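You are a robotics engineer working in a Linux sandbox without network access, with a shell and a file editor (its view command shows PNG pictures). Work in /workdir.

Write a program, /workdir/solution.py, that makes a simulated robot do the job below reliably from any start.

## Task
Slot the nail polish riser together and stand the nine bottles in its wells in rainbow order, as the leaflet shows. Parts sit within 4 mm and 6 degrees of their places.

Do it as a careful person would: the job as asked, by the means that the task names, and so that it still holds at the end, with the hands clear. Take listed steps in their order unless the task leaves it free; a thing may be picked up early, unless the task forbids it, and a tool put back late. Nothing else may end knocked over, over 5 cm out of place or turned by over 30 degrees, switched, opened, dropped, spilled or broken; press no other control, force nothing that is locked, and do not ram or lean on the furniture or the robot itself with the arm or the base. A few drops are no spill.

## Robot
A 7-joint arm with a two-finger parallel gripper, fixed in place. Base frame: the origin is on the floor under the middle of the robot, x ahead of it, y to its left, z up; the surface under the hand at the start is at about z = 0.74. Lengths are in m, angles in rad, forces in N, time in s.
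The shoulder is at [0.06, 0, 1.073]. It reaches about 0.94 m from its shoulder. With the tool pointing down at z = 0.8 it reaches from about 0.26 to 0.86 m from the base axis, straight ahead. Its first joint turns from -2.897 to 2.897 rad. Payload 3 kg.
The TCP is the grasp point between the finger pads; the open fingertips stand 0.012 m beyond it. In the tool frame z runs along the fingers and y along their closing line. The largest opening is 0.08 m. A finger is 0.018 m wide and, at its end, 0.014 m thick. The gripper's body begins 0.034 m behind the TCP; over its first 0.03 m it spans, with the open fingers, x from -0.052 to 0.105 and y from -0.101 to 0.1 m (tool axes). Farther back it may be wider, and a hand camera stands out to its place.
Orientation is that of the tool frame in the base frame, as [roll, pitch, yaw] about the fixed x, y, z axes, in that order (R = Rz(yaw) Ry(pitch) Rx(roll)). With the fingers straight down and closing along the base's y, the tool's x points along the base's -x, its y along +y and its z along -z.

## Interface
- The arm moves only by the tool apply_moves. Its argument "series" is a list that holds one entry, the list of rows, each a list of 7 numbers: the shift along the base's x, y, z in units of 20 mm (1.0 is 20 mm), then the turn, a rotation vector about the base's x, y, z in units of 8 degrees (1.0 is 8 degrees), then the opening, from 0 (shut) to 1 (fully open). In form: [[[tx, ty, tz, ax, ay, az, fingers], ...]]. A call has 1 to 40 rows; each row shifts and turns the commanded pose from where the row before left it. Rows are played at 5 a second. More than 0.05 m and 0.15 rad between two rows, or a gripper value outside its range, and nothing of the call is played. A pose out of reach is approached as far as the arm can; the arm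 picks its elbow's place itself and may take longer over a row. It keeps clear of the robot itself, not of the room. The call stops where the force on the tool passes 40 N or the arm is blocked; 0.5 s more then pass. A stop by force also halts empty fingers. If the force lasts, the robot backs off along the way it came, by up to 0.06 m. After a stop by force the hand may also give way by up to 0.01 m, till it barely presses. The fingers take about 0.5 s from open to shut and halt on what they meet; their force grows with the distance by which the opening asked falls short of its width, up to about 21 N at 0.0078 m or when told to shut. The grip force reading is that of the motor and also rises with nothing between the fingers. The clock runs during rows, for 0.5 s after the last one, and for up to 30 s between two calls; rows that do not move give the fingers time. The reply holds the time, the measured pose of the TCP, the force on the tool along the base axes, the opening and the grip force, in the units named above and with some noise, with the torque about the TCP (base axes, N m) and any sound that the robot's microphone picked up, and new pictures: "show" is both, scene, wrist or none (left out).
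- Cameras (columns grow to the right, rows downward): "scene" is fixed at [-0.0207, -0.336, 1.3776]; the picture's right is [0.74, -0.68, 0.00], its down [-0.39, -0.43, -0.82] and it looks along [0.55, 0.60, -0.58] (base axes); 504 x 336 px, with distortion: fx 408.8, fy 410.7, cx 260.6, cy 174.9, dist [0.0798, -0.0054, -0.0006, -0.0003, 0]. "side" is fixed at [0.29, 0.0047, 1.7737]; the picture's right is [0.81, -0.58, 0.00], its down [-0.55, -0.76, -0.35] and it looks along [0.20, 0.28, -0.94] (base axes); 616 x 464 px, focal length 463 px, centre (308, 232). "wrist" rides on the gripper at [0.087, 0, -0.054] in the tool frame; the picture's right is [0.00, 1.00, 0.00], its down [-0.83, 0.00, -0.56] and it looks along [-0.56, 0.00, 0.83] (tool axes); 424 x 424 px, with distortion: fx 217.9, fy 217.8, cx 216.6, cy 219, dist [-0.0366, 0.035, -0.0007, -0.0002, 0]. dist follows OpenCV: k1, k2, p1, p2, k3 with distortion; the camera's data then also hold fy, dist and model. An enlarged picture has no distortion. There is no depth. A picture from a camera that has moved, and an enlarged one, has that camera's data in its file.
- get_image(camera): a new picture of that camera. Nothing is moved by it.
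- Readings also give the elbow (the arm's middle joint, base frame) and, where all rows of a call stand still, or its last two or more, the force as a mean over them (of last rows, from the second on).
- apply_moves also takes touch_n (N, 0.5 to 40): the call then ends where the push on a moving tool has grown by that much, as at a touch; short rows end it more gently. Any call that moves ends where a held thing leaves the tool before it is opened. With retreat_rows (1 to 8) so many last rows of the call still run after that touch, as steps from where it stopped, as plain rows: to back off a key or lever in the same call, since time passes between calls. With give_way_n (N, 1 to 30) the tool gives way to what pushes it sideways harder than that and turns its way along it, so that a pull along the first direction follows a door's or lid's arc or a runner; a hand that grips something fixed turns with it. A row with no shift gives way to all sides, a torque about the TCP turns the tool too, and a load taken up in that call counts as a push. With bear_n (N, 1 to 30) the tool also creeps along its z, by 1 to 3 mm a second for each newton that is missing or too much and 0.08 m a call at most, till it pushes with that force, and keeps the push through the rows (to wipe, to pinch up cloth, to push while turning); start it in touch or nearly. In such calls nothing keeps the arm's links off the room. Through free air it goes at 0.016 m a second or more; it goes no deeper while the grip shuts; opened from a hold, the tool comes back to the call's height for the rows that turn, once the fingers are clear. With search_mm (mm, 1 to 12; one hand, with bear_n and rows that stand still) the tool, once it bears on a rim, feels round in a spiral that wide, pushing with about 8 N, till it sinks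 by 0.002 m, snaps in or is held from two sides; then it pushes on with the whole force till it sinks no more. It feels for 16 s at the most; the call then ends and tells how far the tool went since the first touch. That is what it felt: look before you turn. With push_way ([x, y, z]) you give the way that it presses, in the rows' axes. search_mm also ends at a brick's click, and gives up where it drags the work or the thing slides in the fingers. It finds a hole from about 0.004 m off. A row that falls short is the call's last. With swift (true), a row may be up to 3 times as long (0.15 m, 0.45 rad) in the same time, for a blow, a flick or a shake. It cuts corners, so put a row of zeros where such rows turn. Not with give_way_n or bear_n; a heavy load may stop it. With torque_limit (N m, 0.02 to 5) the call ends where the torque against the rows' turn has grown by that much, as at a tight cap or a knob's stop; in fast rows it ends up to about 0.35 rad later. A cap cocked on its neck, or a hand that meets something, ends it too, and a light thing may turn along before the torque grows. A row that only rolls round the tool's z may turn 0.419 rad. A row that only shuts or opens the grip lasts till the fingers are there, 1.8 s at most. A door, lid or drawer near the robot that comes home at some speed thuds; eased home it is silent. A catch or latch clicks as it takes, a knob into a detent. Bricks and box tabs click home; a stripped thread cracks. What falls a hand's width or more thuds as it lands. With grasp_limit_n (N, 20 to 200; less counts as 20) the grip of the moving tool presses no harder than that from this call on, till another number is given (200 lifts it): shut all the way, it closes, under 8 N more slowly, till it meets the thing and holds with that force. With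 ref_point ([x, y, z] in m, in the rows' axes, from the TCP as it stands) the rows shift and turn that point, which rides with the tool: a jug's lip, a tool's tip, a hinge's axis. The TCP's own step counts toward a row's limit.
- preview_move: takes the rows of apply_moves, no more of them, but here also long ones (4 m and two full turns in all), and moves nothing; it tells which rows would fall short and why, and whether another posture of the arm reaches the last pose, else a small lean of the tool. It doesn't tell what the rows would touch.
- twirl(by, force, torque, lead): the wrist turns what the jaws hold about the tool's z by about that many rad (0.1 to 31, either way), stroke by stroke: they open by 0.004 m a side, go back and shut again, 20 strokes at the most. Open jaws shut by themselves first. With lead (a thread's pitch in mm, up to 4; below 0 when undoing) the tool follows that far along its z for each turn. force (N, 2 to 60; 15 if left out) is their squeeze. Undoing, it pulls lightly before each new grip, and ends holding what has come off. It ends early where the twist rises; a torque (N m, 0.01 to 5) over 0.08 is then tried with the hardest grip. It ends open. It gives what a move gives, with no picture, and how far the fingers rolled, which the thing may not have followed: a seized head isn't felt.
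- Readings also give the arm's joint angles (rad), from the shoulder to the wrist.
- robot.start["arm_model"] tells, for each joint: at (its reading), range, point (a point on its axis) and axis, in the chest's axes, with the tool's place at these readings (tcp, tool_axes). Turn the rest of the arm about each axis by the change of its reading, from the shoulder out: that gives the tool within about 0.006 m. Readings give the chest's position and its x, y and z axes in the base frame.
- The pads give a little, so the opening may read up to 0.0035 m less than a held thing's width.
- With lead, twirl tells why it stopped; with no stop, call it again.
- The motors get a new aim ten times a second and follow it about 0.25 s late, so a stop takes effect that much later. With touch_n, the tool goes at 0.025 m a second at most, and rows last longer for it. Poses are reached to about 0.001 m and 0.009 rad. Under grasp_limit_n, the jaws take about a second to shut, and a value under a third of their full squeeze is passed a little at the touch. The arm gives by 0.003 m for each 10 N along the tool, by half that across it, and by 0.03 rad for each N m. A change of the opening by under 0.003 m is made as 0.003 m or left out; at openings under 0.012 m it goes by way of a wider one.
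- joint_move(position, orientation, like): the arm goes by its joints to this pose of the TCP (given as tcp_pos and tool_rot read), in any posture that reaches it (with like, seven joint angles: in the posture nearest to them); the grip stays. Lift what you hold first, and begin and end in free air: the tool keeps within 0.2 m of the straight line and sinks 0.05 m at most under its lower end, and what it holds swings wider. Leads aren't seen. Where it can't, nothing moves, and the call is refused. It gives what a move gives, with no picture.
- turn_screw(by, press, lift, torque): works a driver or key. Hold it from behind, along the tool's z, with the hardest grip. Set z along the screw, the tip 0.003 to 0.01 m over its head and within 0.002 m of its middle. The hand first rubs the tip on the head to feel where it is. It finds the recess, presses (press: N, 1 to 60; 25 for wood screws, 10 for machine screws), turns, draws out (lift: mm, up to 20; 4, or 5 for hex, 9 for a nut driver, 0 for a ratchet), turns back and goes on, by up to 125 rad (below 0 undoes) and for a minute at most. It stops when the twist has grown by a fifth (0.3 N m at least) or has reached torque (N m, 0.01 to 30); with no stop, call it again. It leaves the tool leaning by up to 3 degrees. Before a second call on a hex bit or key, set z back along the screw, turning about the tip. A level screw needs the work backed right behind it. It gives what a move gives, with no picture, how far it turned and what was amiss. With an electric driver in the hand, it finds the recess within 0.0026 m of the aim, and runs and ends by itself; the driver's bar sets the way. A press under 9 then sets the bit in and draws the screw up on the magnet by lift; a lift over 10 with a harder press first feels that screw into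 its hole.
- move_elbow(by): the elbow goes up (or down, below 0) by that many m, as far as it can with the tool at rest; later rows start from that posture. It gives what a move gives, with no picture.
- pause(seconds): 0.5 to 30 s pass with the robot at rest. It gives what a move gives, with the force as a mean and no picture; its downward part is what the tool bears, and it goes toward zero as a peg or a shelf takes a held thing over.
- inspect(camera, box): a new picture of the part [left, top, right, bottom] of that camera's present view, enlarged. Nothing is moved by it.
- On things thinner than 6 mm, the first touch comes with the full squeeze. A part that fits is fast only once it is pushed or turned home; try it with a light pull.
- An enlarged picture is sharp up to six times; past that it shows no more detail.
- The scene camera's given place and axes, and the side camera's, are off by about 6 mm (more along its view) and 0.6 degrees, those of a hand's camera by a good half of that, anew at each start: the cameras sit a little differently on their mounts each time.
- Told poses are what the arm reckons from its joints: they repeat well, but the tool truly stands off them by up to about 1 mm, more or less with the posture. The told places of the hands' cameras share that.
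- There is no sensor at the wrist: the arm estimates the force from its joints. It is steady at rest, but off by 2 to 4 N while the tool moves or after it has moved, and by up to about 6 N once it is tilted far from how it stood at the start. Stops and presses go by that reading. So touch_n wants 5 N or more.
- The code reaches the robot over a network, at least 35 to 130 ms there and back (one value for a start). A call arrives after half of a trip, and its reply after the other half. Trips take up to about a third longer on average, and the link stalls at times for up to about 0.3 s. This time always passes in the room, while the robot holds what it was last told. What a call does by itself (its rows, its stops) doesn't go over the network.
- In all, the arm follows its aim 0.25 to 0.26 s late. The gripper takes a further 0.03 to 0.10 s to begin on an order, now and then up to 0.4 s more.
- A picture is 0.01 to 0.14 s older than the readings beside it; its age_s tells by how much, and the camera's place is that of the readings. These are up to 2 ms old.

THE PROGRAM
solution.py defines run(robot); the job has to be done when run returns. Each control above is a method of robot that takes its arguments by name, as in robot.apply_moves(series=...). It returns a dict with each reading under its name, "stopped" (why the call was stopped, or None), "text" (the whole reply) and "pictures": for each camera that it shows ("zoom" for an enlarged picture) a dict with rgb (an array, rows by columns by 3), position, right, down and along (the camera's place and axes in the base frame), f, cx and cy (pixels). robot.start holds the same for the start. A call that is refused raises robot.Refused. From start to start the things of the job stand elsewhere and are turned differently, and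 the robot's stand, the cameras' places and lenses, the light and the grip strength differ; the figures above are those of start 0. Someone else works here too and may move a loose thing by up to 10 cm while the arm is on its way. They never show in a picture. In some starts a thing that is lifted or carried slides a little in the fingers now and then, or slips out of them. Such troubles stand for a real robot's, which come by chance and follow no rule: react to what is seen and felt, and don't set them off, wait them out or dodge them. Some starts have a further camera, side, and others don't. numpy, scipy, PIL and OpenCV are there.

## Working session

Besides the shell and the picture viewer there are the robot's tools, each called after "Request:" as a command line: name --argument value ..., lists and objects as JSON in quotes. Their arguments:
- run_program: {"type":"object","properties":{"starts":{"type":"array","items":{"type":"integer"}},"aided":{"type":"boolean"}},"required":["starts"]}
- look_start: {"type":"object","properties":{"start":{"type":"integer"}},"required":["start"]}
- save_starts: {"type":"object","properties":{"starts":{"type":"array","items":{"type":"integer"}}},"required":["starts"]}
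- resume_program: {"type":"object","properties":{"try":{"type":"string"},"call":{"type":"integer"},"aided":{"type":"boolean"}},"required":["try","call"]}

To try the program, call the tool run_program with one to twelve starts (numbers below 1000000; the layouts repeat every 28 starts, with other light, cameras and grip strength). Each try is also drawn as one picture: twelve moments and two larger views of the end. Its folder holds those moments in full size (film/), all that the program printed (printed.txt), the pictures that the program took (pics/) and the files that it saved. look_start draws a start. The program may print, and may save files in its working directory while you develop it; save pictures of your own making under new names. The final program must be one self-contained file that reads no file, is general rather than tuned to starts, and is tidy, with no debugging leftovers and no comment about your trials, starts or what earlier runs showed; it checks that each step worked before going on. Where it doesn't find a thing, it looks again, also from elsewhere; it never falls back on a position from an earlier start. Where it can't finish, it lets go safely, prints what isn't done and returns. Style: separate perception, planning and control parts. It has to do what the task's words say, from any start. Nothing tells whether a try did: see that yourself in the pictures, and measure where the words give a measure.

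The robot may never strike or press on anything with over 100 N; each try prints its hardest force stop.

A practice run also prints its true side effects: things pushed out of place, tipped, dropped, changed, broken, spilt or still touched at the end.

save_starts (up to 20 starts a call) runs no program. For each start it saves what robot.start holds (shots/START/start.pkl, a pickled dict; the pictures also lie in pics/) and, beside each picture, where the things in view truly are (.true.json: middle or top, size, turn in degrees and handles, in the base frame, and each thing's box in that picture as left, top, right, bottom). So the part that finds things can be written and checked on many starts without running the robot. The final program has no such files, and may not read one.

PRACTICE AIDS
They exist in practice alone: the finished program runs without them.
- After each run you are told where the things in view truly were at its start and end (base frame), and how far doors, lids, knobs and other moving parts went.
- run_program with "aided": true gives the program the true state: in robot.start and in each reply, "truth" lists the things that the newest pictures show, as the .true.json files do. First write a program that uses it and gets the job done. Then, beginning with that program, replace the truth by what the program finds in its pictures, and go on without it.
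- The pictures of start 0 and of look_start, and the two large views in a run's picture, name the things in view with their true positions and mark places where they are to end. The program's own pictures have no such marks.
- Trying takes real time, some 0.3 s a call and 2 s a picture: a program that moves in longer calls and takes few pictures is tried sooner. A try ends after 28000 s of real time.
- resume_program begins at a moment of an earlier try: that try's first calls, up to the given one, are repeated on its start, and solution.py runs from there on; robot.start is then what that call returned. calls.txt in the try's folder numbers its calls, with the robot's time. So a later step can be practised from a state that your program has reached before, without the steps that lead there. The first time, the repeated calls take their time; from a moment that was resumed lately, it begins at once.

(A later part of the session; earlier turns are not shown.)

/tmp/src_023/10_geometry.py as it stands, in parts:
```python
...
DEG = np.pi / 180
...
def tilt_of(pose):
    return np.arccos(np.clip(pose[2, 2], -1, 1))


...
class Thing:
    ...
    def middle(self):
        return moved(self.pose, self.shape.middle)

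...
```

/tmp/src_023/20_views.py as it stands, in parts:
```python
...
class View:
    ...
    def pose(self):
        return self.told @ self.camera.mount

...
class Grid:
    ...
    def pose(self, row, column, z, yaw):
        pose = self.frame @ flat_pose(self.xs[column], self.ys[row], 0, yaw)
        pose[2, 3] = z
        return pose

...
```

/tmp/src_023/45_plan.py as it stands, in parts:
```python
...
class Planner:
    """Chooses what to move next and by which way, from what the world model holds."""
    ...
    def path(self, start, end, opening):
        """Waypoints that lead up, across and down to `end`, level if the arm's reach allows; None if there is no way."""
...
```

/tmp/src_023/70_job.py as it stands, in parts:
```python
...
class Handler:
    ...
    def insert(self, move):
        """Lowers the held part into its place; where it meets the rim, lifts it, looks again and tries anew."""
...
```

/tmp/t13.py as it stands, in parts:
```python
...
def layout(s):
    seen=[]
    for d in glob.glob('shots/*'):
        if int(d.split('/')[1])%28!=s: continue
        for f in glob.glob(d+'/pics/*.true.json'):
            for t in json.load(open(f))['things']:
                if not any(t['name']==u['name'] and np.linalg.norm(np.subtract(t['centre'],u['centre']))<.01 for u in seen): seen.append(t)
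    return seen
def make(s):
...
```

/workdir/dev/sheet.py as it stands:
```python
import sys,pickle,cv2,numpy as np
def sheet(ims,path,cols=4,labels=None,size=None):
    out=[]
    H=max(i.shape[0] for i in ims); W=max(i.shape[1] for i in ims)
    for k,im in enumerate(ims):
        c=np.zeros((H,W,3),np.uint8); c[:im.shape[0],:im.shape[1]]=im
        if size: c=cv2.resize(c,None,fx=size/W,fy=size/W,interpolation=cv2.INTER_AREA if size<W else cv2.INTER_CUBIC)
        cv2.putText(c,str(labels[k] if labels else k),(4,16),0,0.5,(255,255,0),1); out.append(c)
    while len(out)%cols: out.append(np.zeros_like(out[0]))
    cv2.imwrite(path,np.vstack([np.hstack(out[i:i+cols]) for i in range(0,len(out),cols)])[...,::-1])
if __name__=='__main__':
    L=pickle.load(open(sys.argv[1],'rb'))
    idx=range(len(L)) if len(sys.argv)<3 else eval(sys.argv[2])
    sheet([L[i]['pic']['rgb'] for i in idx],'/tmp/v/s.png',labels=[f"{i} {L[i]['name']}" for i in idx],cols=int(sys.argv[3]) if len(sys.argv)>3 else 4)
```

```bash
cd /workdir; cat src/10_geometry.py; cat src/40_reach.py
```

```text
"""Slots the nail polish riser together and stands the bottles in it in rainbow order.

The file has five parts: geometry (poses and shapes), perception (pictures to poses),
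planning (reach, clearance, grips, free places), control (the arm) and the job itself.
Lengths are in metres, angles in radians, and poses are 4 x 4 matrices in the base frame.
"""
import itertools
from contextlib import suppress
from dataclasses import dataclass, field
from functools import lru_cache

import cv2
import numpy as np
from scipy.ndimage import gaussian_filter1d
from scipy.optimize import least_squares, linear_sum_assignment
from scipy.spatial.transform import Rotation

# ======================================================================================
# Geometry
# ======================================================================================

MM = 0.001
DEG = np.pi / 180
UP = np.array([0.0, 0.0, 1.0])

OPEN = 80 * MM                      # the fingers' largest opening
TABLE_Z = 0.74
FELT_Z = TABLE_Z + 8 * MM
FELT_HALF = np.array([450, 175]) * MM
TABLE_X, TABLE_Y = (-0.7, 0.5), (-0.4, 0.19)    # the open table top, from the felt's middle
BOARD = 16 * MM                     # thickness of the base and of a shelf
SLOT_X = 105 * MM                   # slots and mortises lie this far from the middle
SLOT_DEPTH = 10 * MM
WELL_DEPTH = 10 * MM
WELL_X = np.array([-60, 0, 60]) * MM
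STEP_Y = np.array([-50, 0, 50]) * MM
TREAD_Z = np.array([24, 54, 84]) * MM
TAB_HEIGHT = 16 * MM
BOTTLE_HEIGHT = 78 * MM
BOTTLE_RADIUS = 15 * MM
HOLDER_FLOOR = 5 * MM

# The leaflet's rows from the top step down, each from left to right as seen from the front.
RAINBOW = (("red", "orange", "yellow"), ("green", "teal", "blue"), ("purple", "pink", "black"))
COLOURS = sum(RAINBOW, ())


def pose_of(position=(0, 0, 0), turn=(0, 0, 0)):
    """The pose with this position and this rotation vector."""
    pose = np.eye(4)
    pose[:3, :3] = Rotation.from_rotvec(turn).as_matrix()
    pose[:3, 3] = position
    return pose


def frame_of(position, x, y, z):
    """The pose with this position and, as nearly as can be, these axes."""
    u, _, vt = np.linalg.svd(np.column_stack([x, y, z]))
    pose = pose_of(position)
    pose[:3, :3] = u @ vt
    return pose


def flat_pose(x, y, z, yaw):
    return pose_of((x, y, z), (0, 0, yaw))


def inverse(pose):
    return np.linalg.inv(pose)


def moved(pose, points):
    return np.asarray(points) @ pose[:3, :3].T + pose[:3, 3]


def shifted(pose, shift):
    return pose_of(shift) @ pose


def turn_of(rotation):
    return Rotation.from_matrix(rotation[:3, :3]).as_rotvec()


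def yaw_of(vector):
    return np.arctan2(vector[1], vector[0])


def tilt_of(pose):
    return np.arccos(np.clip(pose[2, 2], -1, 1))


def wrapped(angle, middle=0.0):
    return (angle - middle + np.pi) % (2 * np.pi) - np.pi + middle


def unit(vectors):
    vectors = np.asarray(vectors, float)
    return vectors / np.maximum(np.linalg.norm(vectors, axis=-1, keepdims=True), 1e-12)


def distance(a, b):
    """How far apart the origins of two poses are."""
    return np.linalg.norm(a[:3, 3] - b[:3, 3])


def axis_pose(foot, axis):
    """A pose at `foot` whose z runs along `axis`."""
    hinge = np.cross(UP, axis)
    return pose_of(foot, unit(hinge) * np.arctan2(np.linalg.norm(hinge), axis[2]))


def stood_along(pose, axis):
    """The pose, turned about its origin by the least angle that lays its z along `axis`."""
    return pose @ axis_pose((0, 0, 0), axis @ pose[:3, :3])


def tool_pose(position, heading, pitch=0.0, roll=0.0):
    """A pose of the hand, fingers down. Its camera looks toward `heading`; `pitch` leans it that way."""
    pose = pose_of(position)
    pose[:3, :3] = Rotation.from_euler("xyz", [roll, pitch, heading]).as_matrix() @ np.diag([-1.0, 1.0, -1.0])
    return pose


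def tool_angles(pose):
    """Heading, pitch and roll of a pose of the hand; the heading is unwrapped to suit the wrist's range."""
    roll, pitch, heading = Rotation.from_matrix(pose[:3, :3] @ np.diag([-1.0, 1.0, -1.0])).as_euler("xyz")
    return np.array([wrapped(heading, yaw_of(pose[:3, 3]) + 45 * DEG), pitch, roll])


class Solid:
    """A convex body given by its faces, with its corners and with points spread over its skin."""

    def __init__(self, normals, corners, skin):
        self.normals, self.corners, self.skin = normals, corners, skin
        self.offsets = (corners @ normals.T).max(0)

    def at(self, pose):
        return Solid(self.normals @ pose[:3, :3].T, moved(pose, self.corners), moved(pose, self.skin))

    def gap(self, points):
        """Each point's distance from the body (a little less near corners), negative inside it."""
        return (points @ self.normals.T - self.offsets).max(-1)

    def blocks(self, eye, points, margin):
        """Which lines of sight from `eye` to `points` cross the body grown by `margin`."""
        room = self.offsets + margin - self.normals @ eye
        rate = (points - eye) @ self.normals.T
        reach = room / np.where(np.abs(rate) < 1e-12, 1e-12, rate)
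        enter = np.where(rate < -1e-12, reach, 0.0).max(1)
        leave = np.where(rate >= -1e-12, reach, 1.0).min(1)
        return np.maximum(enter, 0.0) < np.minimum(leave, 1.0)


def box(xs, ys, zs, spacing=6):
    """A box between these bounds (mm)."""
    ticks = [np.linspace(a, b, int(np.ceil(abs(b - a) / spacing)) + 1) for a, b in (xs, ys, zs)]
    grid = np.stack(np.meshgrid(*ticks, indexing="ij"), -1)
    on_skin = np.ones(grid.shape[:3], bool)
    on_skin[1:-1, 1:-1, 1:-1] = False
    corners = np.array(list(itertools.product(xs, ys, zs))) * MM
    return Solid(np.vstack([np.eye(3), -np.eye(3)]), corners, grid[on_skin] * MM)


def spokes(count):
    angles = np.arange(count) * 2 * np.pi / count
    return np.column_stack([np.cos(angles), np.sin(angles), np.zeros(count)])


def cylinder(radius, bottom, top):
    """An upright cylinder (mm)."""
    heights = np.linspace(bottom, top, int((top - bottom) / 6) + 2)
    rings = [(spokes(16) * radius + UP * z) * MM for z in heights]
    skin = np.vstack(rings + [[UP * bottom * MM, UP * top * MM]])
    return Solid(np.vstack([spokes(16), UP, -UP]), np.vstack([rings[0], rings[-1]]), skin)


# An edge sample is a row of: point, tangent, the normals of the two faces that meet there, and two flags.
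POINT, TANGENT, FACE, FLANK, CREASE, BRIGHT = slice(0, 3), slice(3, 6), slice(6, 9), slice(9, 12), 12, 13


def edge_samples(points, tangents, face, flank, crease=True, bright=False):
    """`crease`: the edge shows also where both faces are seen. `bright`: the face is lighter than the flank."""
    rows = np.zeros((len(points), 14))
    rows[:, POINT] = np.asarray(points) * MM
    rows[:, TANGENT], rows[:, FACE], rows[:, FLANK] = unit(tangents), unit(face), unit(flank)
    rows[:, CREASE], rows[:, BRIGHT] = crease, bright
    return rows


def line_edge(a, b, face, flank, spacing, **flags):
    a, b = np.array(a, float), np.array(b, float)
    length = np.linalg.norm(b - a)
    inset = min(2.0, 0.25 * length) / length
    steps = np.linspace(inset, 1 - inset, max(3, int(length / spacing)))
    return edge_samples(a + np.outer(steps, b - a), b - a, face, flank, **flags)


def rectangle_edges(x, half_x, half_y, z, spacing, hole=False):
    """The rim of a level rectangle (mm), or of a rectangular hole, which is dark inside."""
    corners = [(x + i * half_x, j * half_y, z) for i, j in ((-1, -1), (1, -1), (1, 1), (-1, 1))]
    rows = []
    for a, b in zip(corners, corners[1:] + corners[:1]):
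        outward = np.cross(np.subtract(b, a), UP)
        rows.append(line_edge(a, b, UP, -outward if hole else outward, spacing, bright=hole))
    return np.vstack(rows)


def ring_edges(x, radius, z, face, flank, count, **flags):
    """A level circle (mm); `face` and `flank` are normals given as (outward, upward)."""
    out = spokes(count)
    return edge_samples(out * radius + (x, 0, z), np.cross(UP, out),
                        out * face[0] + UP * face[1], out * flank[0] + UP * flank[1], **flags)


def panel_edges():
    """The stepped outline on both faces and across them, with the chamfered top of each tab."""
    outline, rows = [(75, 0), (-75, 0)], []
    for y, z in zip(STEP_Y / MM, TREAD_Z / MM):
        outline += [(y - 25, z), (y - 8, z), (y - 8, z + 14), (y + 8, z + 14), (y + 8, z), (y + 25, z)]
        corners = np.array([(-1, -1), (1, -1), (1, 1), (-1, 1), (-1, -1)])
        shoulder, top = ([(*(corner * half + (0, y)), z + height) for corner in corners]
                         for half, height in (((4, 8), 14), ((3, 6), 16)))
        for i, across in enumerate((True, False, True, False)):
            side = unit(np.cross(np.subtract(top[i + 1], top[i]), UP))
            chamfer = np.cross(np.subtract(top[i + 1], top[i]), np.subtract(top[i], shoulder[i]))
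            rows += [line_edge(*ring[i:i + 2], face, flank, 1.5 if across else 5, crease=across)
                     for ring, face, flank in ((top, UP, chamfer), (shoulder, chamfer, side))]
    outline = np.array([(0, y, z) for y, z in outline], float)
    across = np.array([4.0, 0, 0])
    normals = unit(np.cross(across, np.roll(outline, -1, 0) - outline))
    shoulders = np.arange(4, len(outline), 6)
    for i, (a, b) in enumerate(zip(outline, np.roll(outline, -1, 0))):
        if i not in shoulders:
            rows += [line_edge(a + s * across, b + s * across, normals[i], s * across, 5) for s in (-1, 1)]
            if i - 1 not in shoulders:
                rows.append(line_edge(a - across, a + across, normals[i], normals[i - 1], 1.5))
    return np.vstack(rows)


def bottle_edges():
    profile = np.array([(0, 0), (14, 0), (15, 0.8), (14.9, 35.4), (13.8, 38.3), (10.5, 41.5), (7, 43),
                        (7, 43.9), (9.2, 43.9), (8.5, 77.3), (0, 77.6)])
    steps = np.diff(profile, axis=0)
    normals = np.column_stack([steps[:, 1], -steps[:, 0]])
    rows = [ring_edges(0, *profile[i], normals[i], normals[i - 1], 40, crease=False) for i in (1, 2, 3, 4, 5, 9)]
    rows.append(ring_edges(0, *profile[8], normals[8], normals[7], 28))
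    rows.append(ring_edges(0, 6.7, 77.9, (0, 1), (-0.1, 1), 28, bright=True))
    facets = spokes(96)
    for i in (2, 8):
        for before, out, after in zip(facets[0::2], facets[1::2], np.roll(facets, -2, 0)[0::2]):
            a, b = (out * r + UP * z for r, z in profile[i:i + 2])
            sides = [side * normals[i, 0] + UP * normals[i, 1] for side in (before, after)]
            rows.append(line_edge(a, b, *sides, 3, crease=False))
    return np.vstack(rows)


def moved_edges(pose, edges):
    rows = np.vstack(edges)
    rows[:, POINT] = moved(pose, rows[:, POINT])
    for direction in (TANGENT, FACE, FLANK):
        rows[:, direction] = rows[:, direction] @ pose[:3, :3].T
    return rows


class Shape:
    """A kind of thing: solids for clearance and sight lines, edges for fitting, and the `match` a true fit has.

    The edges of its `underside` lie in shadow and count only when it has turned over.
    """

    def __init__(self, solids, edges=(), match=0.7, underside=()):
        self.solids, self.match = solids, match
        self.edges, self.all_edges = (np.vstack([np.zeros((0, 14)), *rows]) for rows in (edges, (*edges, *underside)))
        self.corners = np.vstack([solid.corners for solid in solids])
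        self.skin = np.vstack([solid.skin for solid in solids])
        self.middle = (self.corners.min(0) + self.corners.max(0)) / 2
        self.radius = np.linalg.norm(self.corners - self.middle, axis=1).max()


# Every part's origin is the middle of its underside. A panel's steps rise toward its +y.
BASE = Shape([box((-125, 125), (-87, 87), (0, 16))],
             [rectangle_edges(0, 125, 87, 16, 7)]
             + [rectangle_edges(x, 4.5, 75.6, 16, 6, hole=True) for x in (-105, 105)])
SHELF_FACE = [rectangle_edges(0, 120, 23, 16, 6)] + [rectangle_edges(x, 4.75, 8.75, 16, 3, hole=True) for x in (-105, 105)]
SHELF = Shape([box((-120, 120), (-23, 23), (0, 16))],
              SHELF_FACE + [ring_edges(x, 16.05, 16, (0, 1), (-1, 0), 28, bright=True) for x in WELL_X / MM],
              underside=[moved_edges(pose_of(UP * BOARD, (np.pi, 0, 0)), SHELF_FACE)]
              + [line_edge((x, y, 0), (x, y, 16), (x, 0, 0), (0, y, 0), 4) for x in (-120, 120) for y in (-23, 23)])
PANEL = Shape([box((-4, 4), (y - 25, y + 25), (0, z)) for y, z in zip(STEP_Y / MM, TREAD_Z / MM)]
              + [box((-4, 4), (y - 8, y + 8), (z, z + 15)) for y, z in zip(STEP_Y / MM, TREAD_Z / MM)],
              [panel_edges()], 0.55)
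BOTTLE = Shape([cylinder(15, 1, 36), cylinder(11, 0, 41), cylinder(8.4, 41, 77.5)], [bottle_edges()], 0.5)
CAP, CAP_DOT = cylinder(9, 45, 78), cylinder(6.5, 77, 78)
BODY_POINTS = np.vstack([spokes(6) * 10 + UP * z for z in (9, 20, 31)]) * MM
CAP_POINTS = np.vstack([spokes(4) * 4 + UP * z for z in (51, 60, 69)]) * MM
HOLDER = Shape([box((-40, 40), (-50, 50), (0, 16))], [rectangle_edges(0, 40, 50, 16, 5)])
FELT = Shape([box((-450, 450), (-175, 175), (0, 8), 100)], [rectangle_edges(0, 450, 175, 8, 15)])


@lru_cache(maxsize=None)
def hand_solids(opening_mm):
    """The fingers at this opening, then the hand's body, its camera and the wrist, in the tool frame."""
    inner = opening_mm / 2
    fingers = [box(xs, sorted((side * inner, side * (inner + thickness))), zs, 50)
               for side in (-1, 1)
               for xs, thickness, zs in (((-9, 9), 14.5, (-8, 12)), ((-10, 10), 21, (-19, -8)),
                                         ((-11, 11), 28, (-36, -19)))]
    return fingers + [box((-22, 22), (-101, 101), (-55, -34), 50), box((-33, 33), (-104, 104), (-135, -55), 50),
                      box((-53, -22), (-30, 30), (-135, -44), 50), box((66, 106), (-20, 20), (-80, -34), 50),
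                      box((22, 90), (-12, 12), (-135, -55), 50), box((-62, 62), (-62, 62), (-290, -135), 50)]


@dataclass(eq=False)
class Thing:
    """A part or an obstacle, and where it is believed to be; while it is `lost`, where it last was."""
    name: str
    shape: Shape
    pose: np.ndarray
    lost: bool = False

    @property
    def middle(self):
        return moved(self.pose, self.shape.middle)

    def at(self, pose):
        return Thing(self.name, self.shape, pose)


def open_edges(thing, others):
    """The thing's edges, but for the rims of holes that other things fill."""
    edges = thing.shape.edges if tilt_of(thing.pose) < 50 * DEG else thing.shape.all_edges
    near = [other for other in others if other is not thing and
            np.linalg.norm(other.middle - thing.middle) < other.shape.radius + thing.shape.radius]
    keep = edges[:, BRIGHT] == 0
    keep[~keep] = room_at(moved(thing.pose, edges[~keep, POINT]), near) > 3 * MM
    return edges[keep]


def joined(name, things):
    """The things as one rigid thing, in the frame of the first."""
    solids, edges = [], []
    for thing in things:
        pose = inverse(things[0].pose) @ thing.pose
        solids += [solid.at(pose) for solid in thing.shape.solids]
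        edges.append(moved_edges(pose, [open_edges(thing, things)]))
    return Thing(name, Shape(solids, edges, 0.58), things[0].pose)


def resting(shape, *turns):
    """The pose of a shape on the level z = 0, its middle over the origin, after these turns (degrees about x, y, x)."""
    pose = pose_of(turn=Rotation.from_euler("xyx"[:len(turns)], turns, degrees=True).as_rotvec())
    return shifted(pose, -np.append(moved(pose, shape.middle)[:2], moved(pose, shape.corners)[:, 2].min()))


def twins(shape):
    """The turns about its own z that leave a shape as it was (a selection, for a bottle)."""
    count = {BOTTLE: 24, PANEL: 1}.get(shape, 2)
    return [flat_pose(0, 0, 0, 2 * np.pi * i / count) for i in range(count)]


def aligned(shape, pose, like):
    """Of the poses that put a shape in the same place as `pose` does, the one nearest to `like`."""
    if shape is BOTTLE:
        return frame_of(pose[:3, 3], *stood_along(like, pose[:3, 2])[:3, :3].T)
    return max((pose @ twin for twin in twins(shape)), key=lambda twin: twin[:3, 0] @ like[:3, 0])


def mismatch(shape, a, b):
    """How far the shape's middle lies apart at two poses, and by what angle it is turned."""
    a = aligned(shape, a, b)
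    return np.linalg.norm(moved(a, shape.middle) - moved(b, shape.middle)), np.linalg.norm(turn_of(inverse(a) @ b))


def lowest_of(thing):
    return moved(thing.pose, thing.shape.corners)[:, 2].min()


def gap_between(a, b):
    """How far two things are apart, below zero where they overlap; roughly, when they are far apart."""
    gap = np.linalg.norm(a.middle - b.middle) - a.shape.radius - b.shape.radius
    if gap > 30 * MM:
        return gap
    return min(solid.gap(moved(inverse(one.pose) @ other.pose, other.shape.skin)).min()
               for one, other in ((a, b), (b, a)) for solid in one.shape.solids)


def room_at(points, things):
    """Each point's distance from the nearest of these things."""
    room = np.full(np.shape(points)[:-1], np.inf)
    for thing in things:
        local = moved(inverse(thing.pose), points)
        for solid in thing.shape.solids:
            room = np.minimum(room, solid.gap(local))
    return room


# ======================================================================================
# Planning
# ======================================================================================

class Reach:
    """The arm's kinematics with the elbow up, to tell which poses it reaches with room to spare."""

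    def __init__(self, start):
        model = start["arm_model"]
        chest = frame_of(start["chest position"], *start["chest axes"])
        self.at = np.array(model["at"])
        self.points = moved(chest, model["point"])
        self.axes = unit(model["axis"]) @ chest[:3, :3].T
        self.tool = chest @ frame_of(model["tcp"], *model["tool_axes"])
        self.low, self.high = np.array(model["range"]).T
        self.low += (0.2, 0.15, 0.3, 0.55, 0.3, 0.15, 0.08)
        self.high -= (0.2, 0.15, 0.3, 0.08, 0.3, 0.2, 0.08)

    def forward(self, joints):
        """For each row of joint angles: the tool's pose, and every joint's place and axis."""
        chain = np.tile(np.eye(4), (len(joints), 1, 1))
        points, axes = [], []
        for point, axis, angles in zip(self.points, self.axes, (joints - self.at).T):
            points.append(chain[:, :3, :3] @ point + chain[:, :3, 3])
            axes.append(chain[:, :3, :3] @ axis)
            step = np.tile(np.eye(4), (len(joints), 1, 1))
            step[:, :3, :3] = Rotation.from_rotvec(np.outer(angles, axis)).as_matrix()
            step[:, :3, 3] = point - step[:, :3, :3] @ point
            chain = chain @ step
        return chain @ self.tool, np.stack(points, 1), np.stack(axes, 1)

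    def solve(self, poses):
        """For each pose: the least spare joint travel (below zero if out of reach), and the joints' places."""
        poses = np.array(poses)
        bearings = np.arctan2(poses[:, 1, 3], poses[:, 0, 3])
        joints = np.tile([0, 0.3, 0, 1.9, 0, 1.1, 0.0], (len(poses), 1))
        joints[:, 0] = bearings
        joints[:, 6] = bearings - np.array([tool_angles(pose)[0] for pose in poses])
        damping = np.diag([3e-4, 3e-4, 6e-3, 3e-4, 6e-4, 3e-4, 3e-4])
        for _ in range(30):
            tools, points, axes = self.forward(joints)
            turns = Rotation.from_matrix(poses[:, :3, :3] @ tools[:, :3, :3].transpose(0, 2, 1)).as_rotvec()
            errors = np.hstack([poses[:, :3, 3] - tools[:, :3, 3], 0.3 * turns])
            if np.abs(errors).max() < 1 * MM:
                break
            rates = np.concatenate([np.cross(axes, tools[:, None, :3, 3] - points), 0.3 * axes], -1)
            steps = np.linalg.solve(rates @ rates.transpose(0, 2, 1) + damping, rates @ errors[..., None])
            joints += np.clip(steps[..., 0], -0.35, 0.35)
        spare = np.minimum(joints - self.low, self.high - joints).min(1)
        spare = np.minimum(spare, 4 * (np.linalg.norm(points[:, 4, :2], axis=1) - 0.25))    # wrist from the body
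        return np.where(np.abs(errors).max(1) < 3 * MM, spare, -1.0), points
```

```bash
cd /workdir; cat src/35_world.py; cat dev/trace.py
```

```text
@dataclass(eq=False)
class Place:
    """Where a part belongs, in the frame of the riser's base, how deep it goes in, and the places that it rests on."""
    name: str
    shape: Shape
    pose: np.ndarray
    depth: float
    rests_on: tuple = ()

    def takes(self, part):
        return part.shape is self.shape and (self.shape is not BOTTLE or part.name == self.name)


def leaflet_places():
    """The places in the leaflet's order: panels, shelves, then the bottles row by row from the top."""
    floor = BOARD - SLOT_DEPTH
    panels = tuple(Place(side + " panel", PANEL, pose_of((x, 0, floor)), SLOT_DEPTH)
                   for side, x in (("left", -SLOT_X), ("right", SLOT_X)))
    shelves = [Place(level + " shelf", SHELF, pose_of((0, y, floor + z)), TAB_HEIGHT, panels)
               for level, y, z in zip(("bottom", "middle", "top"), STEP_Y, TREAD_Z)]
    bottles = [Place(colour, BOTTLE, shelf.pose @ pose_of((x, 0, BOARD - WELL_DEPTH)), WELL_DEPTH, (shelf,))
               for row, shelf in zip(RAINBOW, reversed(shelves)) for colour, x in zip(row, WELL_X)]
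    return [*panels, *shelves, *bottles]


PLACES = leaflet_places()


class World:
    """What is believed about the table and everything on it, and how pictures keep that up to date."""

    def __init__(self, felt):
        self.set_felt(felt)
        self.base = Thing("base", BASE, felt, lost=True)
        self.parts = [Thing("panel %d" % i, PANEL, felt, lost=True) for i in (1, 2)]
        self.parts += [Thing("shelf %d" % i, SHELF, felt, lost=True) for i in (1, 2, 3)]
        self.parts += [Thing(colour, BOTTLE, felt, lost=True) for colour in COLOURS]
        self.clutter = {}
        self.seated = {}                       # the part in each place of the riser that is filled
        self.held, self.hold = None, None      # the part in the hand, and its pose in the tool frame

    def set_felt(self, felt):
        """Sets the felt's pose, and with it the floor of the work and the leaflet that leans behind it."""
        self.felt = felt
        self.floor = [Thing("felt", FELT, felt), Thing("table", Shape([box((-2e3, 2e3), (-2e3, 2e3), (-99, 0), 2e3)]), felt)]
        self.leaflet = Thing("leaflet", Shape([box((-450, 450), (0, 200), (0, 330), 500)]),
                             felt @ pose_of((0, FELT_HALF[1] + 10 * MM, 0), (-25 * DEG, 0, 0)))

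    def things(self, without=()):
        """Everything on the table whose place is known, but for what the hand holds."""
        return [thing for thing in [self.base] + self.parts + list(self.clutter.values())
                if not thing.lost and thing is not self.held and thing not in without]

    def load(self, tool):
        """The held part as it is with the hand at this pose, or None."""
        return self.held and self.held.at(tool @ self.hold)

    def missing(self):
        return [thing for thing in [self.base] + self.parts if thing.lost]

    def felt_inset(self, points):
        """How far inside the felt's edge these points lie."""
        return (FELT_HALF - np.abs(moved(inverse(self.felt), points)[..., :2])).min(-1)

    def riser(self):
        """The base and the parts that sit in their places on it, in the leaflet's order."""
        return [self.base] + [self.seated[place] for place in PLACES if place in self.seated]

    def loose(self):
        riser = self.riser()
        return [part for part in self.things(without=riser) if part in self.parts]

    def carriers(self, place):
        """The (place, part) pairs that a part rests on in this place."""
        return [(other, self.seated[other]) for other in place.rests_on if other in self.seated]

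    def bears(self, place):
        """Whether another part rests on the one in this place."""
        return any(place in other.rests_on for other in self.seated)

    def seat(self, place):
        """The pose that a part gets in this place, going by the parts that carry it."""
        nominal = self.base.pose @ place.pose
        seats = [aligned(part.shape, part.pose, nominal) @ inverse(other.pose) for other, part in self.carriers(place)]
        if len(seats) != 2:
            return seats[0] @ place.pose if seats else nominal
        left, right = (moved(seat @ place.pose, (x, 0, TAB_HEIGHT / 2)) for seat, x in zip(seats, (-SLOT_X, SLOT_X)))
        across, up = unit(right - left), nominal[:3, 2]
        return frame_of((left + right) / 2 - up * TAB_HEIGHT / 2, across, np.cross(up, across), up)

    def note_places(self):
        """Notes which parts sit in their places. A part that bears another one can't have left its place."""
        for place in [place for place in PLACES if not self.bears(place)]:
            self.seated.pop(place, None)
            seat = self.seat(place)
            for part in self.things() if len(self.carriers(place)) == len(place.rests_on) else ():
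                if place.takes(part) and distance(part.pose, seat) < 4.5 * MM:
                    if mismatch(part.shape, part.pose, seat)[1] < 7 * DEG:
                        self.seated[place] = part

    def take(self, part, tool, grip):
        """Notes that the hand has closed on a part, which the pads centre between them."""
        self.held, self.hold = part, inverse(grip)
        self.hold[[0, 2], 3] = (inverse(tool) @ aligned(part.shape, part.pose, tool @ self.hold))[[0, 2], 3]

    def measure(self, part, views, spread, doubt=0.05):
        """Fits a part near where it is believed to be. Returns whether it is there; None if it is out of sight."""
        others = self.things(without=[part])
        result = refit(part, views, others, spread)
        if result.count < 25:
            return None
        there = result.match > part.shape.match - doubt
        if there and part.shape is BOTTLE:
            there = bottle_colours(part.at(result.pose), views, others)[0] > 0.2
        if there:
            part.pose = result.pose
        return bool(there)

    def measure_hold(self, view):
        """Fits the held part in the hand, where it may have slid or swung. Returns whether it is there."""
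        def attempt(slide, spread):
            guess = self.load(shifted(view.tool, -UP * slide * MM))
            return fit(guess, [view], self.things(), spread, view.tool, held=True)

        self.held.pose = view.tool @ self.hold
        best = attempt(0, (1.5, 0.4, 1, 0.5, 1.5, 0.5))
        if best.count < 50:
            return True                     # mostly hidden; the fingers' width tells that it is there
        results = []
        if best.match < 0.8:
            results += [attempt(slide, (4, 0.5, 4, 0.7, 6, 0.7)) for slide in (0, 7, 14, 21)]
        if max(result.match for result in [best] + results) < 0.7:
            results.append(attempt(8, (12, 1, 12, 2, 25, 2)))
        best = max([best] + [result for result in results if result.count > 50 and result.match > best.match + 0.05],
                   key=lambda result: result.match)
        # A bottle's cap is centred better by the pads than by a picture, which only tells whether it has slid.
        change = np.linalg.norm(moved(best.pose - self.held.pose, self.held.shape.corners), axis=1).max()
        if best.match > 0.6 and (self.held.shape is not BOTTLE or change > 2.5 * MM):
            self.held.pose, self.hold = best.pose, inverse(view.tool) @ best.pose
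        return best.match > 0.6

    def measure_riser(self, views, spread):
        """As `measure`, for the base and everything that sits on it, as one."""
        members = self.riser()
        riser = joined("riser", members)
        result = refit(riser, views, self.things(without=members), spread)
        if result.count < 25:
            return None
        there = result.match > riser.shape.match
        shift, turn = mismatch(BASE, result.pose, riser.pose)
        swayed = len(self.seated) <= 2 and (shift > 2.5 * MM or turn > 1.5 * DEG)     # as panels do without a shelf
        if swayed or not there:
            bare = refit(self.base, views, self.things(), spread)
            if bare.match > BASE.match and bare.count > 40:
                result, there = bare, True
        if there:
            self.carry_along(members, result.pose)
        return bool(there)

    @staticmethod
    def carry_along(members, pose):
        change = pose @ inverse(members[0].pose)
        for member in members:
            member.pose = change @ member.pose

    def review(self, view):
        """Marks as lost every loose part that this view ought to show well, and doesn't."""
        for part in self.loose():
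            outline = Outline(view, part, self.things(without=[part]))
            if len(outline) > 0.5 * outline.possible and outline.scale.mean() > 0.6 / MM:
                pose = part.pose
                part.lost = self.measure(part, [view], (1.5, 1.5, 1, 0.5, 0.5, 0.5)) is False
                if distance(part.pose, pose) < 4 * MM:
                    part.pose = pose        # one look from the side tells less than the looks that found it

    def recheck(self, views):
        """Measures the parts anew in these views, and marks as lost those that are no longer there."""
        if not self.base.lost and self.measure_riser(views, (4, 4, 1, 1, 1, 2)) is False:
            self.base.lost = True
        for part in self.loose():
            part.lost = self.measure(part, views, (3, 3, 2, 2, 2, 2)) is False
        for place in reversed(PLACES if not self.base.lost else []):
            if place in self.seated and not self.bears(place):
                if self.measure(self.seated[place], views, (1, 1, 1, 1, 1, 1), doubt=0.1) is False:
                    self.seated.pop(place).lost = True
        self.note_places()

    def inspect(self, views):
        """As `recheck`, in views of the riser. While it is being built, its base may rock and its panels may lean."""
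        for member in self.riser() if len(self.seated) <= 5 else ():
            self.measure(member, views, (3, 3, 3, 3, 3, 3))
        self.recheck(views)

    def find_base(self, views):
        """Looks for the bare base anywhere; or, with what was fitted to it, round about where it was."""
        members = self.riser()
        others = self.things(without=members)
        if not self.seated:
            poses = [aligned(BASE, pose, flat_pose(0, 0, 0, yaw_of(pose[:3, 3]) - np.pi / 2))
                     for pose in find_parts(BASE, views, self.felt, others, 1)]
        else:
            empty = [member for member in members if member.shape is not BOTTLE]
            risers = [joined("riser", things) for things in {tuple(members), tuple(empty)}]
            fits = [fit(riser.at(shifted(riser.pose, (*shift, 0))), views[-2:], others, (14, 14, 2, 1, 1, 8))
                    for riser in risers for shift in itertools.product(np.arange(-90, 91, 45) * MM, repeat=2)]
            fits = [result for result in fits if result.match > 0.6 and result.count > 100]
            poses = [max(fits, key=lambda result: result.match).pose] if fits else []
        for pose in poses:
            self.carry_along(members, pose)
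            self.base.lost = False

    def find_first_base(self, views):
        """Looks for the base in one view at a time, as views don't agree before their camera is calibrated."""
        for view in views:
            if self.base.lost:
                self.find_base([view])

    def find_surroundings(self, views):
        self.set_felt(fit(self.floor[0], views, [self.base], (8, 8, 0, 0, 0, 1.2)).pose)
        if cloth := find_cloth(views, self.felt):
            self.clutter["cloth"] = cloth

    def find_in_places(self, views):
        """Looks for lost parts that have dropped into a place of the riser or onto its rim."""
        for place, rim in itertools.product(PLACES, (False, True)):
            carriers = self.carriers(place)
            others = self.things(without=[self.base] + [carrier for _, carrier in carriers])
            for part in self.missing() if place not in self.seated and len(carriers) == len(place.rests_on) else ():
                guess = part.at(shifted(self.seat(place), UP * place.depth * rim))
                if part.shape is place.shape and not overlaps(guess, others):
                    if self.measure(guess, views, (2, 2, 3, 3, 3, 2), doubt=0) and not overlaps(guess, others):
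                        part.pose, part.lost = guess.pose, False
                        others.append(part)
                        self.note_places()

    def find(self, views, thorough=False):
        """Looks for the lost things in these views; if `thorough`, also for fallen ones and on top of the riser."""
        if self.base.lost:
            self.find_base(views)
        if thorough and not self.base.lost:
            self.find_in_places(views)
        levels = [FELT_Z - 2 * MM] + [FELT_Z + z for z in (BOARD, *(TREAD_Z + 22 * MM)) if thorough]
        for odd, shape in itertools.product((False, True)[:1 + thorough], (SHELF, PANEL)):
            wanted = [part for part in self.missing() if part.shape is shape]
            others = self.things(without=self.clutter.values())
            poses = find_parts(shape, views, self.felt, others, len(wanted), levels[:3] if odd else levels, odd) if wanted else []
            for part, pose in zip(wanted, poses):
                part.pose, part.lost = pose, False
            if shape is PANEL and len(poses) == 2 and (holder := holder_under(poses)) is not None:
                self.clutter["holder"] = Thing("holder", HOLDER, holder)
        for bottle in self.missing():
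            pose = find_bottle(bottle.name, views, self.felt, self.things(), levels) if bottle.shape is BOTTLE else None
            if pose is not None:
                bottle.pose, bottle.lost = pose, False
        self.note_places()


# ---- dev tracing (not part of the final program) ----
import pickle as _pickle, time as _time, sys as _sys, traceback as _tb
_plain_run = run
_CAP = 1100
_FAULTS = {}
def run(robot):
    LOG = []; T0 = _time.time(); state = dict(n=0, clock=0, truth=None, job=None, pic=0)
    trace = open('trace.txt', 'w')
    def note(*a): print('%4d %5.0f' % (state['n'], state['clock']), *a, file=trace, flush=True)
    class Proxy:
        start = robot.start; Refused = robot.Refused
        def __getattr__(s, k):
            f = getattr(robot, k)
            def g(**kw):
                if k == 'apply_moves' and state.get('drop') is not None:
                    rows = kw['series'][0][:state.pop('drop')]; w = state['job'].arm.width
                    note('INJECT drop after', len(rows), 'rows'); state['n'] += 1
                    f(series=[rows + [[0] * 6 + [(w + .012) / .08]] * 3]); r = f(series=[[[0] * 7] * 3]); state['n'] += 1
                    r['stopped'] = 'injected: the held thing left the tool'; return r
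                r = f(**kw); state['n'] += 1; state['clock'] = r.get('clock', state['clock'])
                if k == 'inspect': state['truth'] = r.get('truth'); state['pic'] = state['n']
                if r.get('stopped') and (kw.get('touch_n') not in (6, 7, 14) or r.get('width') < 0.002): note('   stop:', r['stopped'], 'w', r.get('width'), 'F', r.get('wrist_force'))
                if 'sound' in r.get('text', '').lower() or 'heard' in r.get('text', '').lower(): note('   text:', [l for l in r['text'].split('\n') if 'sound' in l.lower() or 'heard' in l.lower()])
                return r
            return g
    SH = {'riser base': BASE, 'stepped side panel': PANEL, 'riser shelf': SHELF, 'polish bottle': BOTTLE}
    def err(th):
        tr = [t for t in (state['truth'] or []) if SH.get(t['name']) is th.shape]
        if not tr: return ''
        t = min(tr, key=lambda t: np.linalg.norm(th.middle - t['centre']))
        return 'err %s tilt %.1f/%s' % (((th.middle - t['centre']) / MM).round(1), tilt_of(th.pose) / DEG, t.get('tilt'))
    def rel(a, b):
        d = inverse(a) @ b; return np.r_[d[:3, 3] / MM, turn_of(d) / DEG].round(1)
    np.set_printoptions(suppress=True, linewidth=200)
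    def wrap(cls, name, before=None, after=None):
        f = getattr(cls, name)
        def g(self, *a, **k):
            c = before(self, *a, **k) if before else None
            r = f(self, *a, **k)
            if after: after(self, r, c, *a, **k)
            return r
        setattr(cls, name, g)
    def snap():
        w = state['job'].world
        return dict(felt=w.felt, things=[(t.name, t.pose.copy(), t.lost) for t in [w.base] + w.parts], seated={p.name: t.name for p, t in w.seated.items()}, held=w.held and w.held.name, hold=w.hold,
                    clutter={k: (t.pose, t.shape.corners.min(0), t.shape.corners.max(0)) for k, t in w.clutter.items()})
    def looked(self, v, c, *a, **k):
        v.n = state['pic']
        who = [f.name for f in _tb.extract_stack() if f.name not in ('g', 'looked', 'look', 'close_look')][-1]
        LOG.append(dict(n=v.n, who=who, tool=v.tool, width=self.width, truth=state['truth'], world=snap(), mount=self.camera.mount, grey=self.camera.grey))
    wrap(Job, '__init__', before=lambda s, r: state.update(job=s))
    wrap(Arm, 'look', after=looked)
    G = globals(); plain_fit = G['fit']
    def fit2(*a, **k):
        state['fit'] = r = plain_fit(*a, **k); return r
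    G['fit'] = fit2
    def fs(): return 'm %.2f n %d' % (state['fit'].match, state['fit'].count)
    wrap(World, 'measure', before=lambda s, p, *a, **k: p.pose, after=lambda s, r, c, p, v, sp, doubt=1: note('  measure', p.name, r, fs(), rel(c, p.pose), err(p)) if (r is False and doubt) or (len(v) == 1 and r and 'review' not in [f.name for f in _tb.extract_stack()]) else None)
    wrap(World, 'measure_riser', before=lambda s, *a, **k: s.base.pose, after=lambda s, r, c, v, sp: note('  riser', r, fs(), rel(c, s.base.pose), err(s.base)))
    wrap(World, 'measure_hold', before=lambda s, v: s.hold, after=lambda s, r, c, v: note('  hold', r, fs(), rel(np.eye(4), s.hold @ inverse(c)), err(s.held)))
    wrap(World, 'find', after=lambda s, r, c, *a, **k: note('find -> missing', [t.name for t in s.missing()]))
    wrap(Lookout, 'survey', after=lambda s, r, c: note('surveyed; mount', rel(np.eye(4), s.arm.camera.mount), 'real %.0fs' % (_time.time() - T0)))
    wrap(Handler, 'pick', before=lambda s, m: note('PICK', m.part.name, '->', m.place and m.place.name, 'cost %.1f' % m.cost, 'at', m.part.middle.round(3), 'tilt %.0f' % (tilt_of(m.part.pose) / DEG), 'pick', (tool_angles(m.pick.tool) / DEG).round(), 'put', (tool_angles(m.put.tool) / DEG).round(), 'open %.0f' % (m.pick.opening / MM), 'real %.0fs' % (_time.time() - T0)))
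    wrap(World, 'inspect', after=lambda s, r, c, v: note('INSPECTED', len(v), 'views; base tilt %.1f' % (tilt_of(s.base.pose) / DEG), err(s.base), *['| %s %s' % (p.name, rel(s.base.pose @ p.pose, aligned(t.shape, t.pose, s.base.pose @ p.pose))) for p, t in s.seated.items() if t.shape is not BOTTLE], len(s.seated)))
    wrap(Handler, 'carry', before=lambda s, m: note('PUT', m.part.name, '->', m.place and m.place.name))
    wrap(Handler, 'press', after=lambda s, r, c, seat, off, f: note('  PRESS', f, 'height %.1f' % (r / MM), rel(seat, aligned(s.world.held.shape, s.world.held.pose, seat))))
    faults = list(_FAULTS.get(tuple(np.round(robot.start['pictures']['scene']['position'], 4)), [])); counts = {}
    def inject(s, m):
        kind = 'bottle' if m.part.shape is BOTTLE else m.part.name[:5]
        counts[kind] = counts.get(kind, 0) + 1
        for ft in faults:
            if ft[1:3] == (kind, counts[kind]):
                if ft[0] == 'drop': state['drop'] = ft[3]
                if ft[0] == 'shift':
                    w = s.world; note('INJECT shift', ft[3]); w.carry_along(w.riser(), shifted(w.base.pose, (*ft[3], 0)))
    wrap(Handler, 'pick', after=lambda s, r, c, m: inject(s, m))
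    def capped(s):
        if any(ft[0] == 'end' and len(s.world.seated) >= ft[1] and not s.world.missing() for ft in faults): raise Stuck('dev end')
        if state['clock'] > _CAP: raise Stuck('dev cap')
    wrap(Job, 'step', before=capped)
    wrap(Job, 'recover', before=lambda s: note('SETBACK', _sys.exc_info()[1]))
    try:
        _plain_run(Proxy())
    except Exception:
        note(_tb.format_exc()); print(_tb.format_exc()[-1500:])
    import resource; note('END real %.0fs cpu %.0fs mem %d' % (_time.time() - T0, _time.process_time(), resource.getrusage(0).ru_maxrss / 1024))
    _pickle.dump(dict(log=LOG, end=snap(), start={k: v for k, v in robot.start.items() if k != 'pictures'}), open('trace.pkl', 'wb'))
```

```bash
cd /workdir; cat > /tmp/t60.py <<'EOF'
import sys; sys.path.insert(0,'/workdir/dev'); sys.path.insert(0,'/tmp')
from lib import *
from t13 import make, layout
for t in layout(4): 
    print(t['name'],t['centre'],t.get('yaw'),t.get('tilt'))
W,reach=make(4)
pl=Planner(reach,W)
for p in W.parts: print(p.name,p.middle.round(3),round(tilt_of(p.pose)/DEG), p.pose[:3,2])
EOF
python /tmp/t60.py; ls runs | grep -E "start(4|32|60|88)$"; cat shots/4/pics/*wrist*.true.json | head -c 1500
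```

```text
riser base [0.577, 0.29, 0.756] -90.0 0
stepped side panel [0.567, -0.071, 0.803] -90.0 0
stepped side panel [0.567, -0.119, 0.803] -90.0 0
riser shelf [0.388, 0.511, 0.748] 72.0 0
riser shelf [0.585, 0.638, 0.756] -88.0 0
riser shelf [0.715, 0.579, 0.756] -117.0 0
polish bottle [0.372, 0.155, 0.779] -145.0 0
polish bottle [0.633, -0.023, 0.787] 22.0 0
polish bottle [0.421, 0.135, 0.755] -89.0 90
polish bottle [0.567, -0.006, 0.787] -90.0 0
polish bottle [0.465, 0.053, 0.779] -103.0 0
polish bottle [0.567, 0.081, 0.787] -95.0 0
polish bottle [0.373, 0.08, 0.779] 135.0 0
polish bottle [0.505, -0.006, 0.787] -90.0 0
polish bottle [0.624, 0.11, 0.787] -115.0 0
panel holder [0.577, -0.095, 0.756] -90.0 0
beige felt board [0.66, 0.29, 0.744] -90.0 0
panel 1 [ 0.57 -0.12  0.8 ] 2 [-0.03  0.03  1.  ]
panel 2 [ 0.57 -0.07  0.8 ] 0 [0. 0. 1.]
shelf 1 [0.58 0.64 0.76] 1 [0.01 0.   1.  ]
shelf 2 [0.71 0.58 0.76] 1 [ 0.02 -0.01  1.  ]
shelf 3 [0.39 0.51 0.75] 2 [-0.04  0.01  1.  ]
red [0.37 0.15 0.78] 1 [-0.01  0.    1.  ]
orange [ 0.63 -0.02  0.79] 0 [0. 0. 1.]
yellow [0.42 0.14 0.75] 89 [-1.   -0.03  0.01]
green [ 0.57 -0.01  0.79] 1 [0.01 0.   1.  ]
teal [0.47 0.05 0.78] 0 [-0.   -0.01  1.  ]
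blue [0.57 0.08 0.79] 0 [ 0. -0.  1.]
purple [0.37 0.08 0.78] 0 [-0.  0.  1.]
pink [ 0.51 -0.01  0.79] 0 [-0. -0.  1.]
black [0.62 0.11 0.79] 1 [0.01 0.   1.  ]
010_start4
014_start4
018_start4
020_start32
{"time_s": 0.0, "things": [{"name": "riser base", "centre": [0.577, 0.29, 0.756], "size": [0.25, 0.174, 0.016], "yaw": -90.0, "tilt": 0, "foot_top_z": [0.748, 0.764], "box": [99, 196, 230, 264]}, {"name": "stepped side panel", "centre": [0.567, -0.071, 0.803], "size": [0.008, 0.15, 0.1], "yaw": -90.0, "tilt": 0, "foot_top_z": [0.753, 0.853], "box": [-2, 231, 21, 275]}, {"name": "stepped side panel", "centre": [0.567, -0.119, 0.803], "size": [0.008, 0.15, 0.1], "yaw": -90.0, "tilt": 0, "foot_top_z": [0.753, 0.853]}, {"name": "riser shelf", "centre": [0.388, 0.511, 0.748], "size": [0.24, 0.046, 0.016], "yaw": 72.0, "tilt": 0, "foot_top_z": [0.74, 0.756], "box": [217, 102, 358, 176]}, {"name": "riser shelf", "centre": [0.585, 0.638, 0.756], "size": [0.24, 0.046, 0.016], "yaw": -88.0, "tilt": 0, "foot_top_z": [0.748, 0.764], "box": [274, 224, 393, 248]}, {"name": "riser shelf", "centre": [0.715, 0.579, 0.756], "size": [0.24, 0.046, 0.016], "yaw": -117.0, "tilt": 0, "foot_top_z": [0.748, 0.764], "box": [246, 252, 316, 288]}, {"name": "polish bottle", "centre": [0.372, 0.155, 0.779], "size": [0.03, 0.03, 0.078], "yaw": -145.0, "tilt": 0, "foot_top_z": [0.74, 0.818], "box": [41, 122, 87, 151]}, {"name": "polish bottle", "centre": [0.633, -0.023, 0.787], "size": [0.03, 0.03, 0.078], "yaw": 22.0, "tilt": 0, "foot_top_z": [0.748, 0.826], "box": [9, 245, 47, 279]}, {"name": "polish bottle", "centre": [0.42, 0.135, 0.755], "size": [0.03, 0.03, 0.078], "yaw": -89.0, "tilt": 90, "foot_top_
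```

```bash
cd /workdir; python - <<'EOF'
import cv2,glob,numpy as np
fs=sorted(glob.glob('runs/023_start116/pics/*_zoom.png'))
print(len(fs)); print([f.split('/')[-1][:3] for f in fs])
sel=fs[-12:]
ims=[cv2.resize(cv2.imread(f),(400,400)) for f in sel]
for im,f in zip(ims,sel): cv2.putText(im,f.split('/')[-1][:3],(5,20),0,.7,(0,255,255),2)
cv2.imwrite('/tmp/v/a.png',np.vstack([np.hstack(ims[i:i+4]) for i in (0,4,8)]))
EOF
```

```text
71
['002', '005', '007', '010', '012', '015', '017', '020', '023', '025', '028', '030', '036', '038', '042', '045', '048', '050', '053', '055', '060', '063', '066', '069', '072', '074', '077', '079', '084', '086', '089', '093', '095', '098', '100', '103', '107', '109', '113', '116', '118', '121', '125', '127', '131', '134', '136', '139', '143', '145', '149', '152', '154', '156', '161', '163', '166', '170', '173', '175', '179', '181', '186', '189', '191', '194', '196', '199', '201', '204', '206']
```

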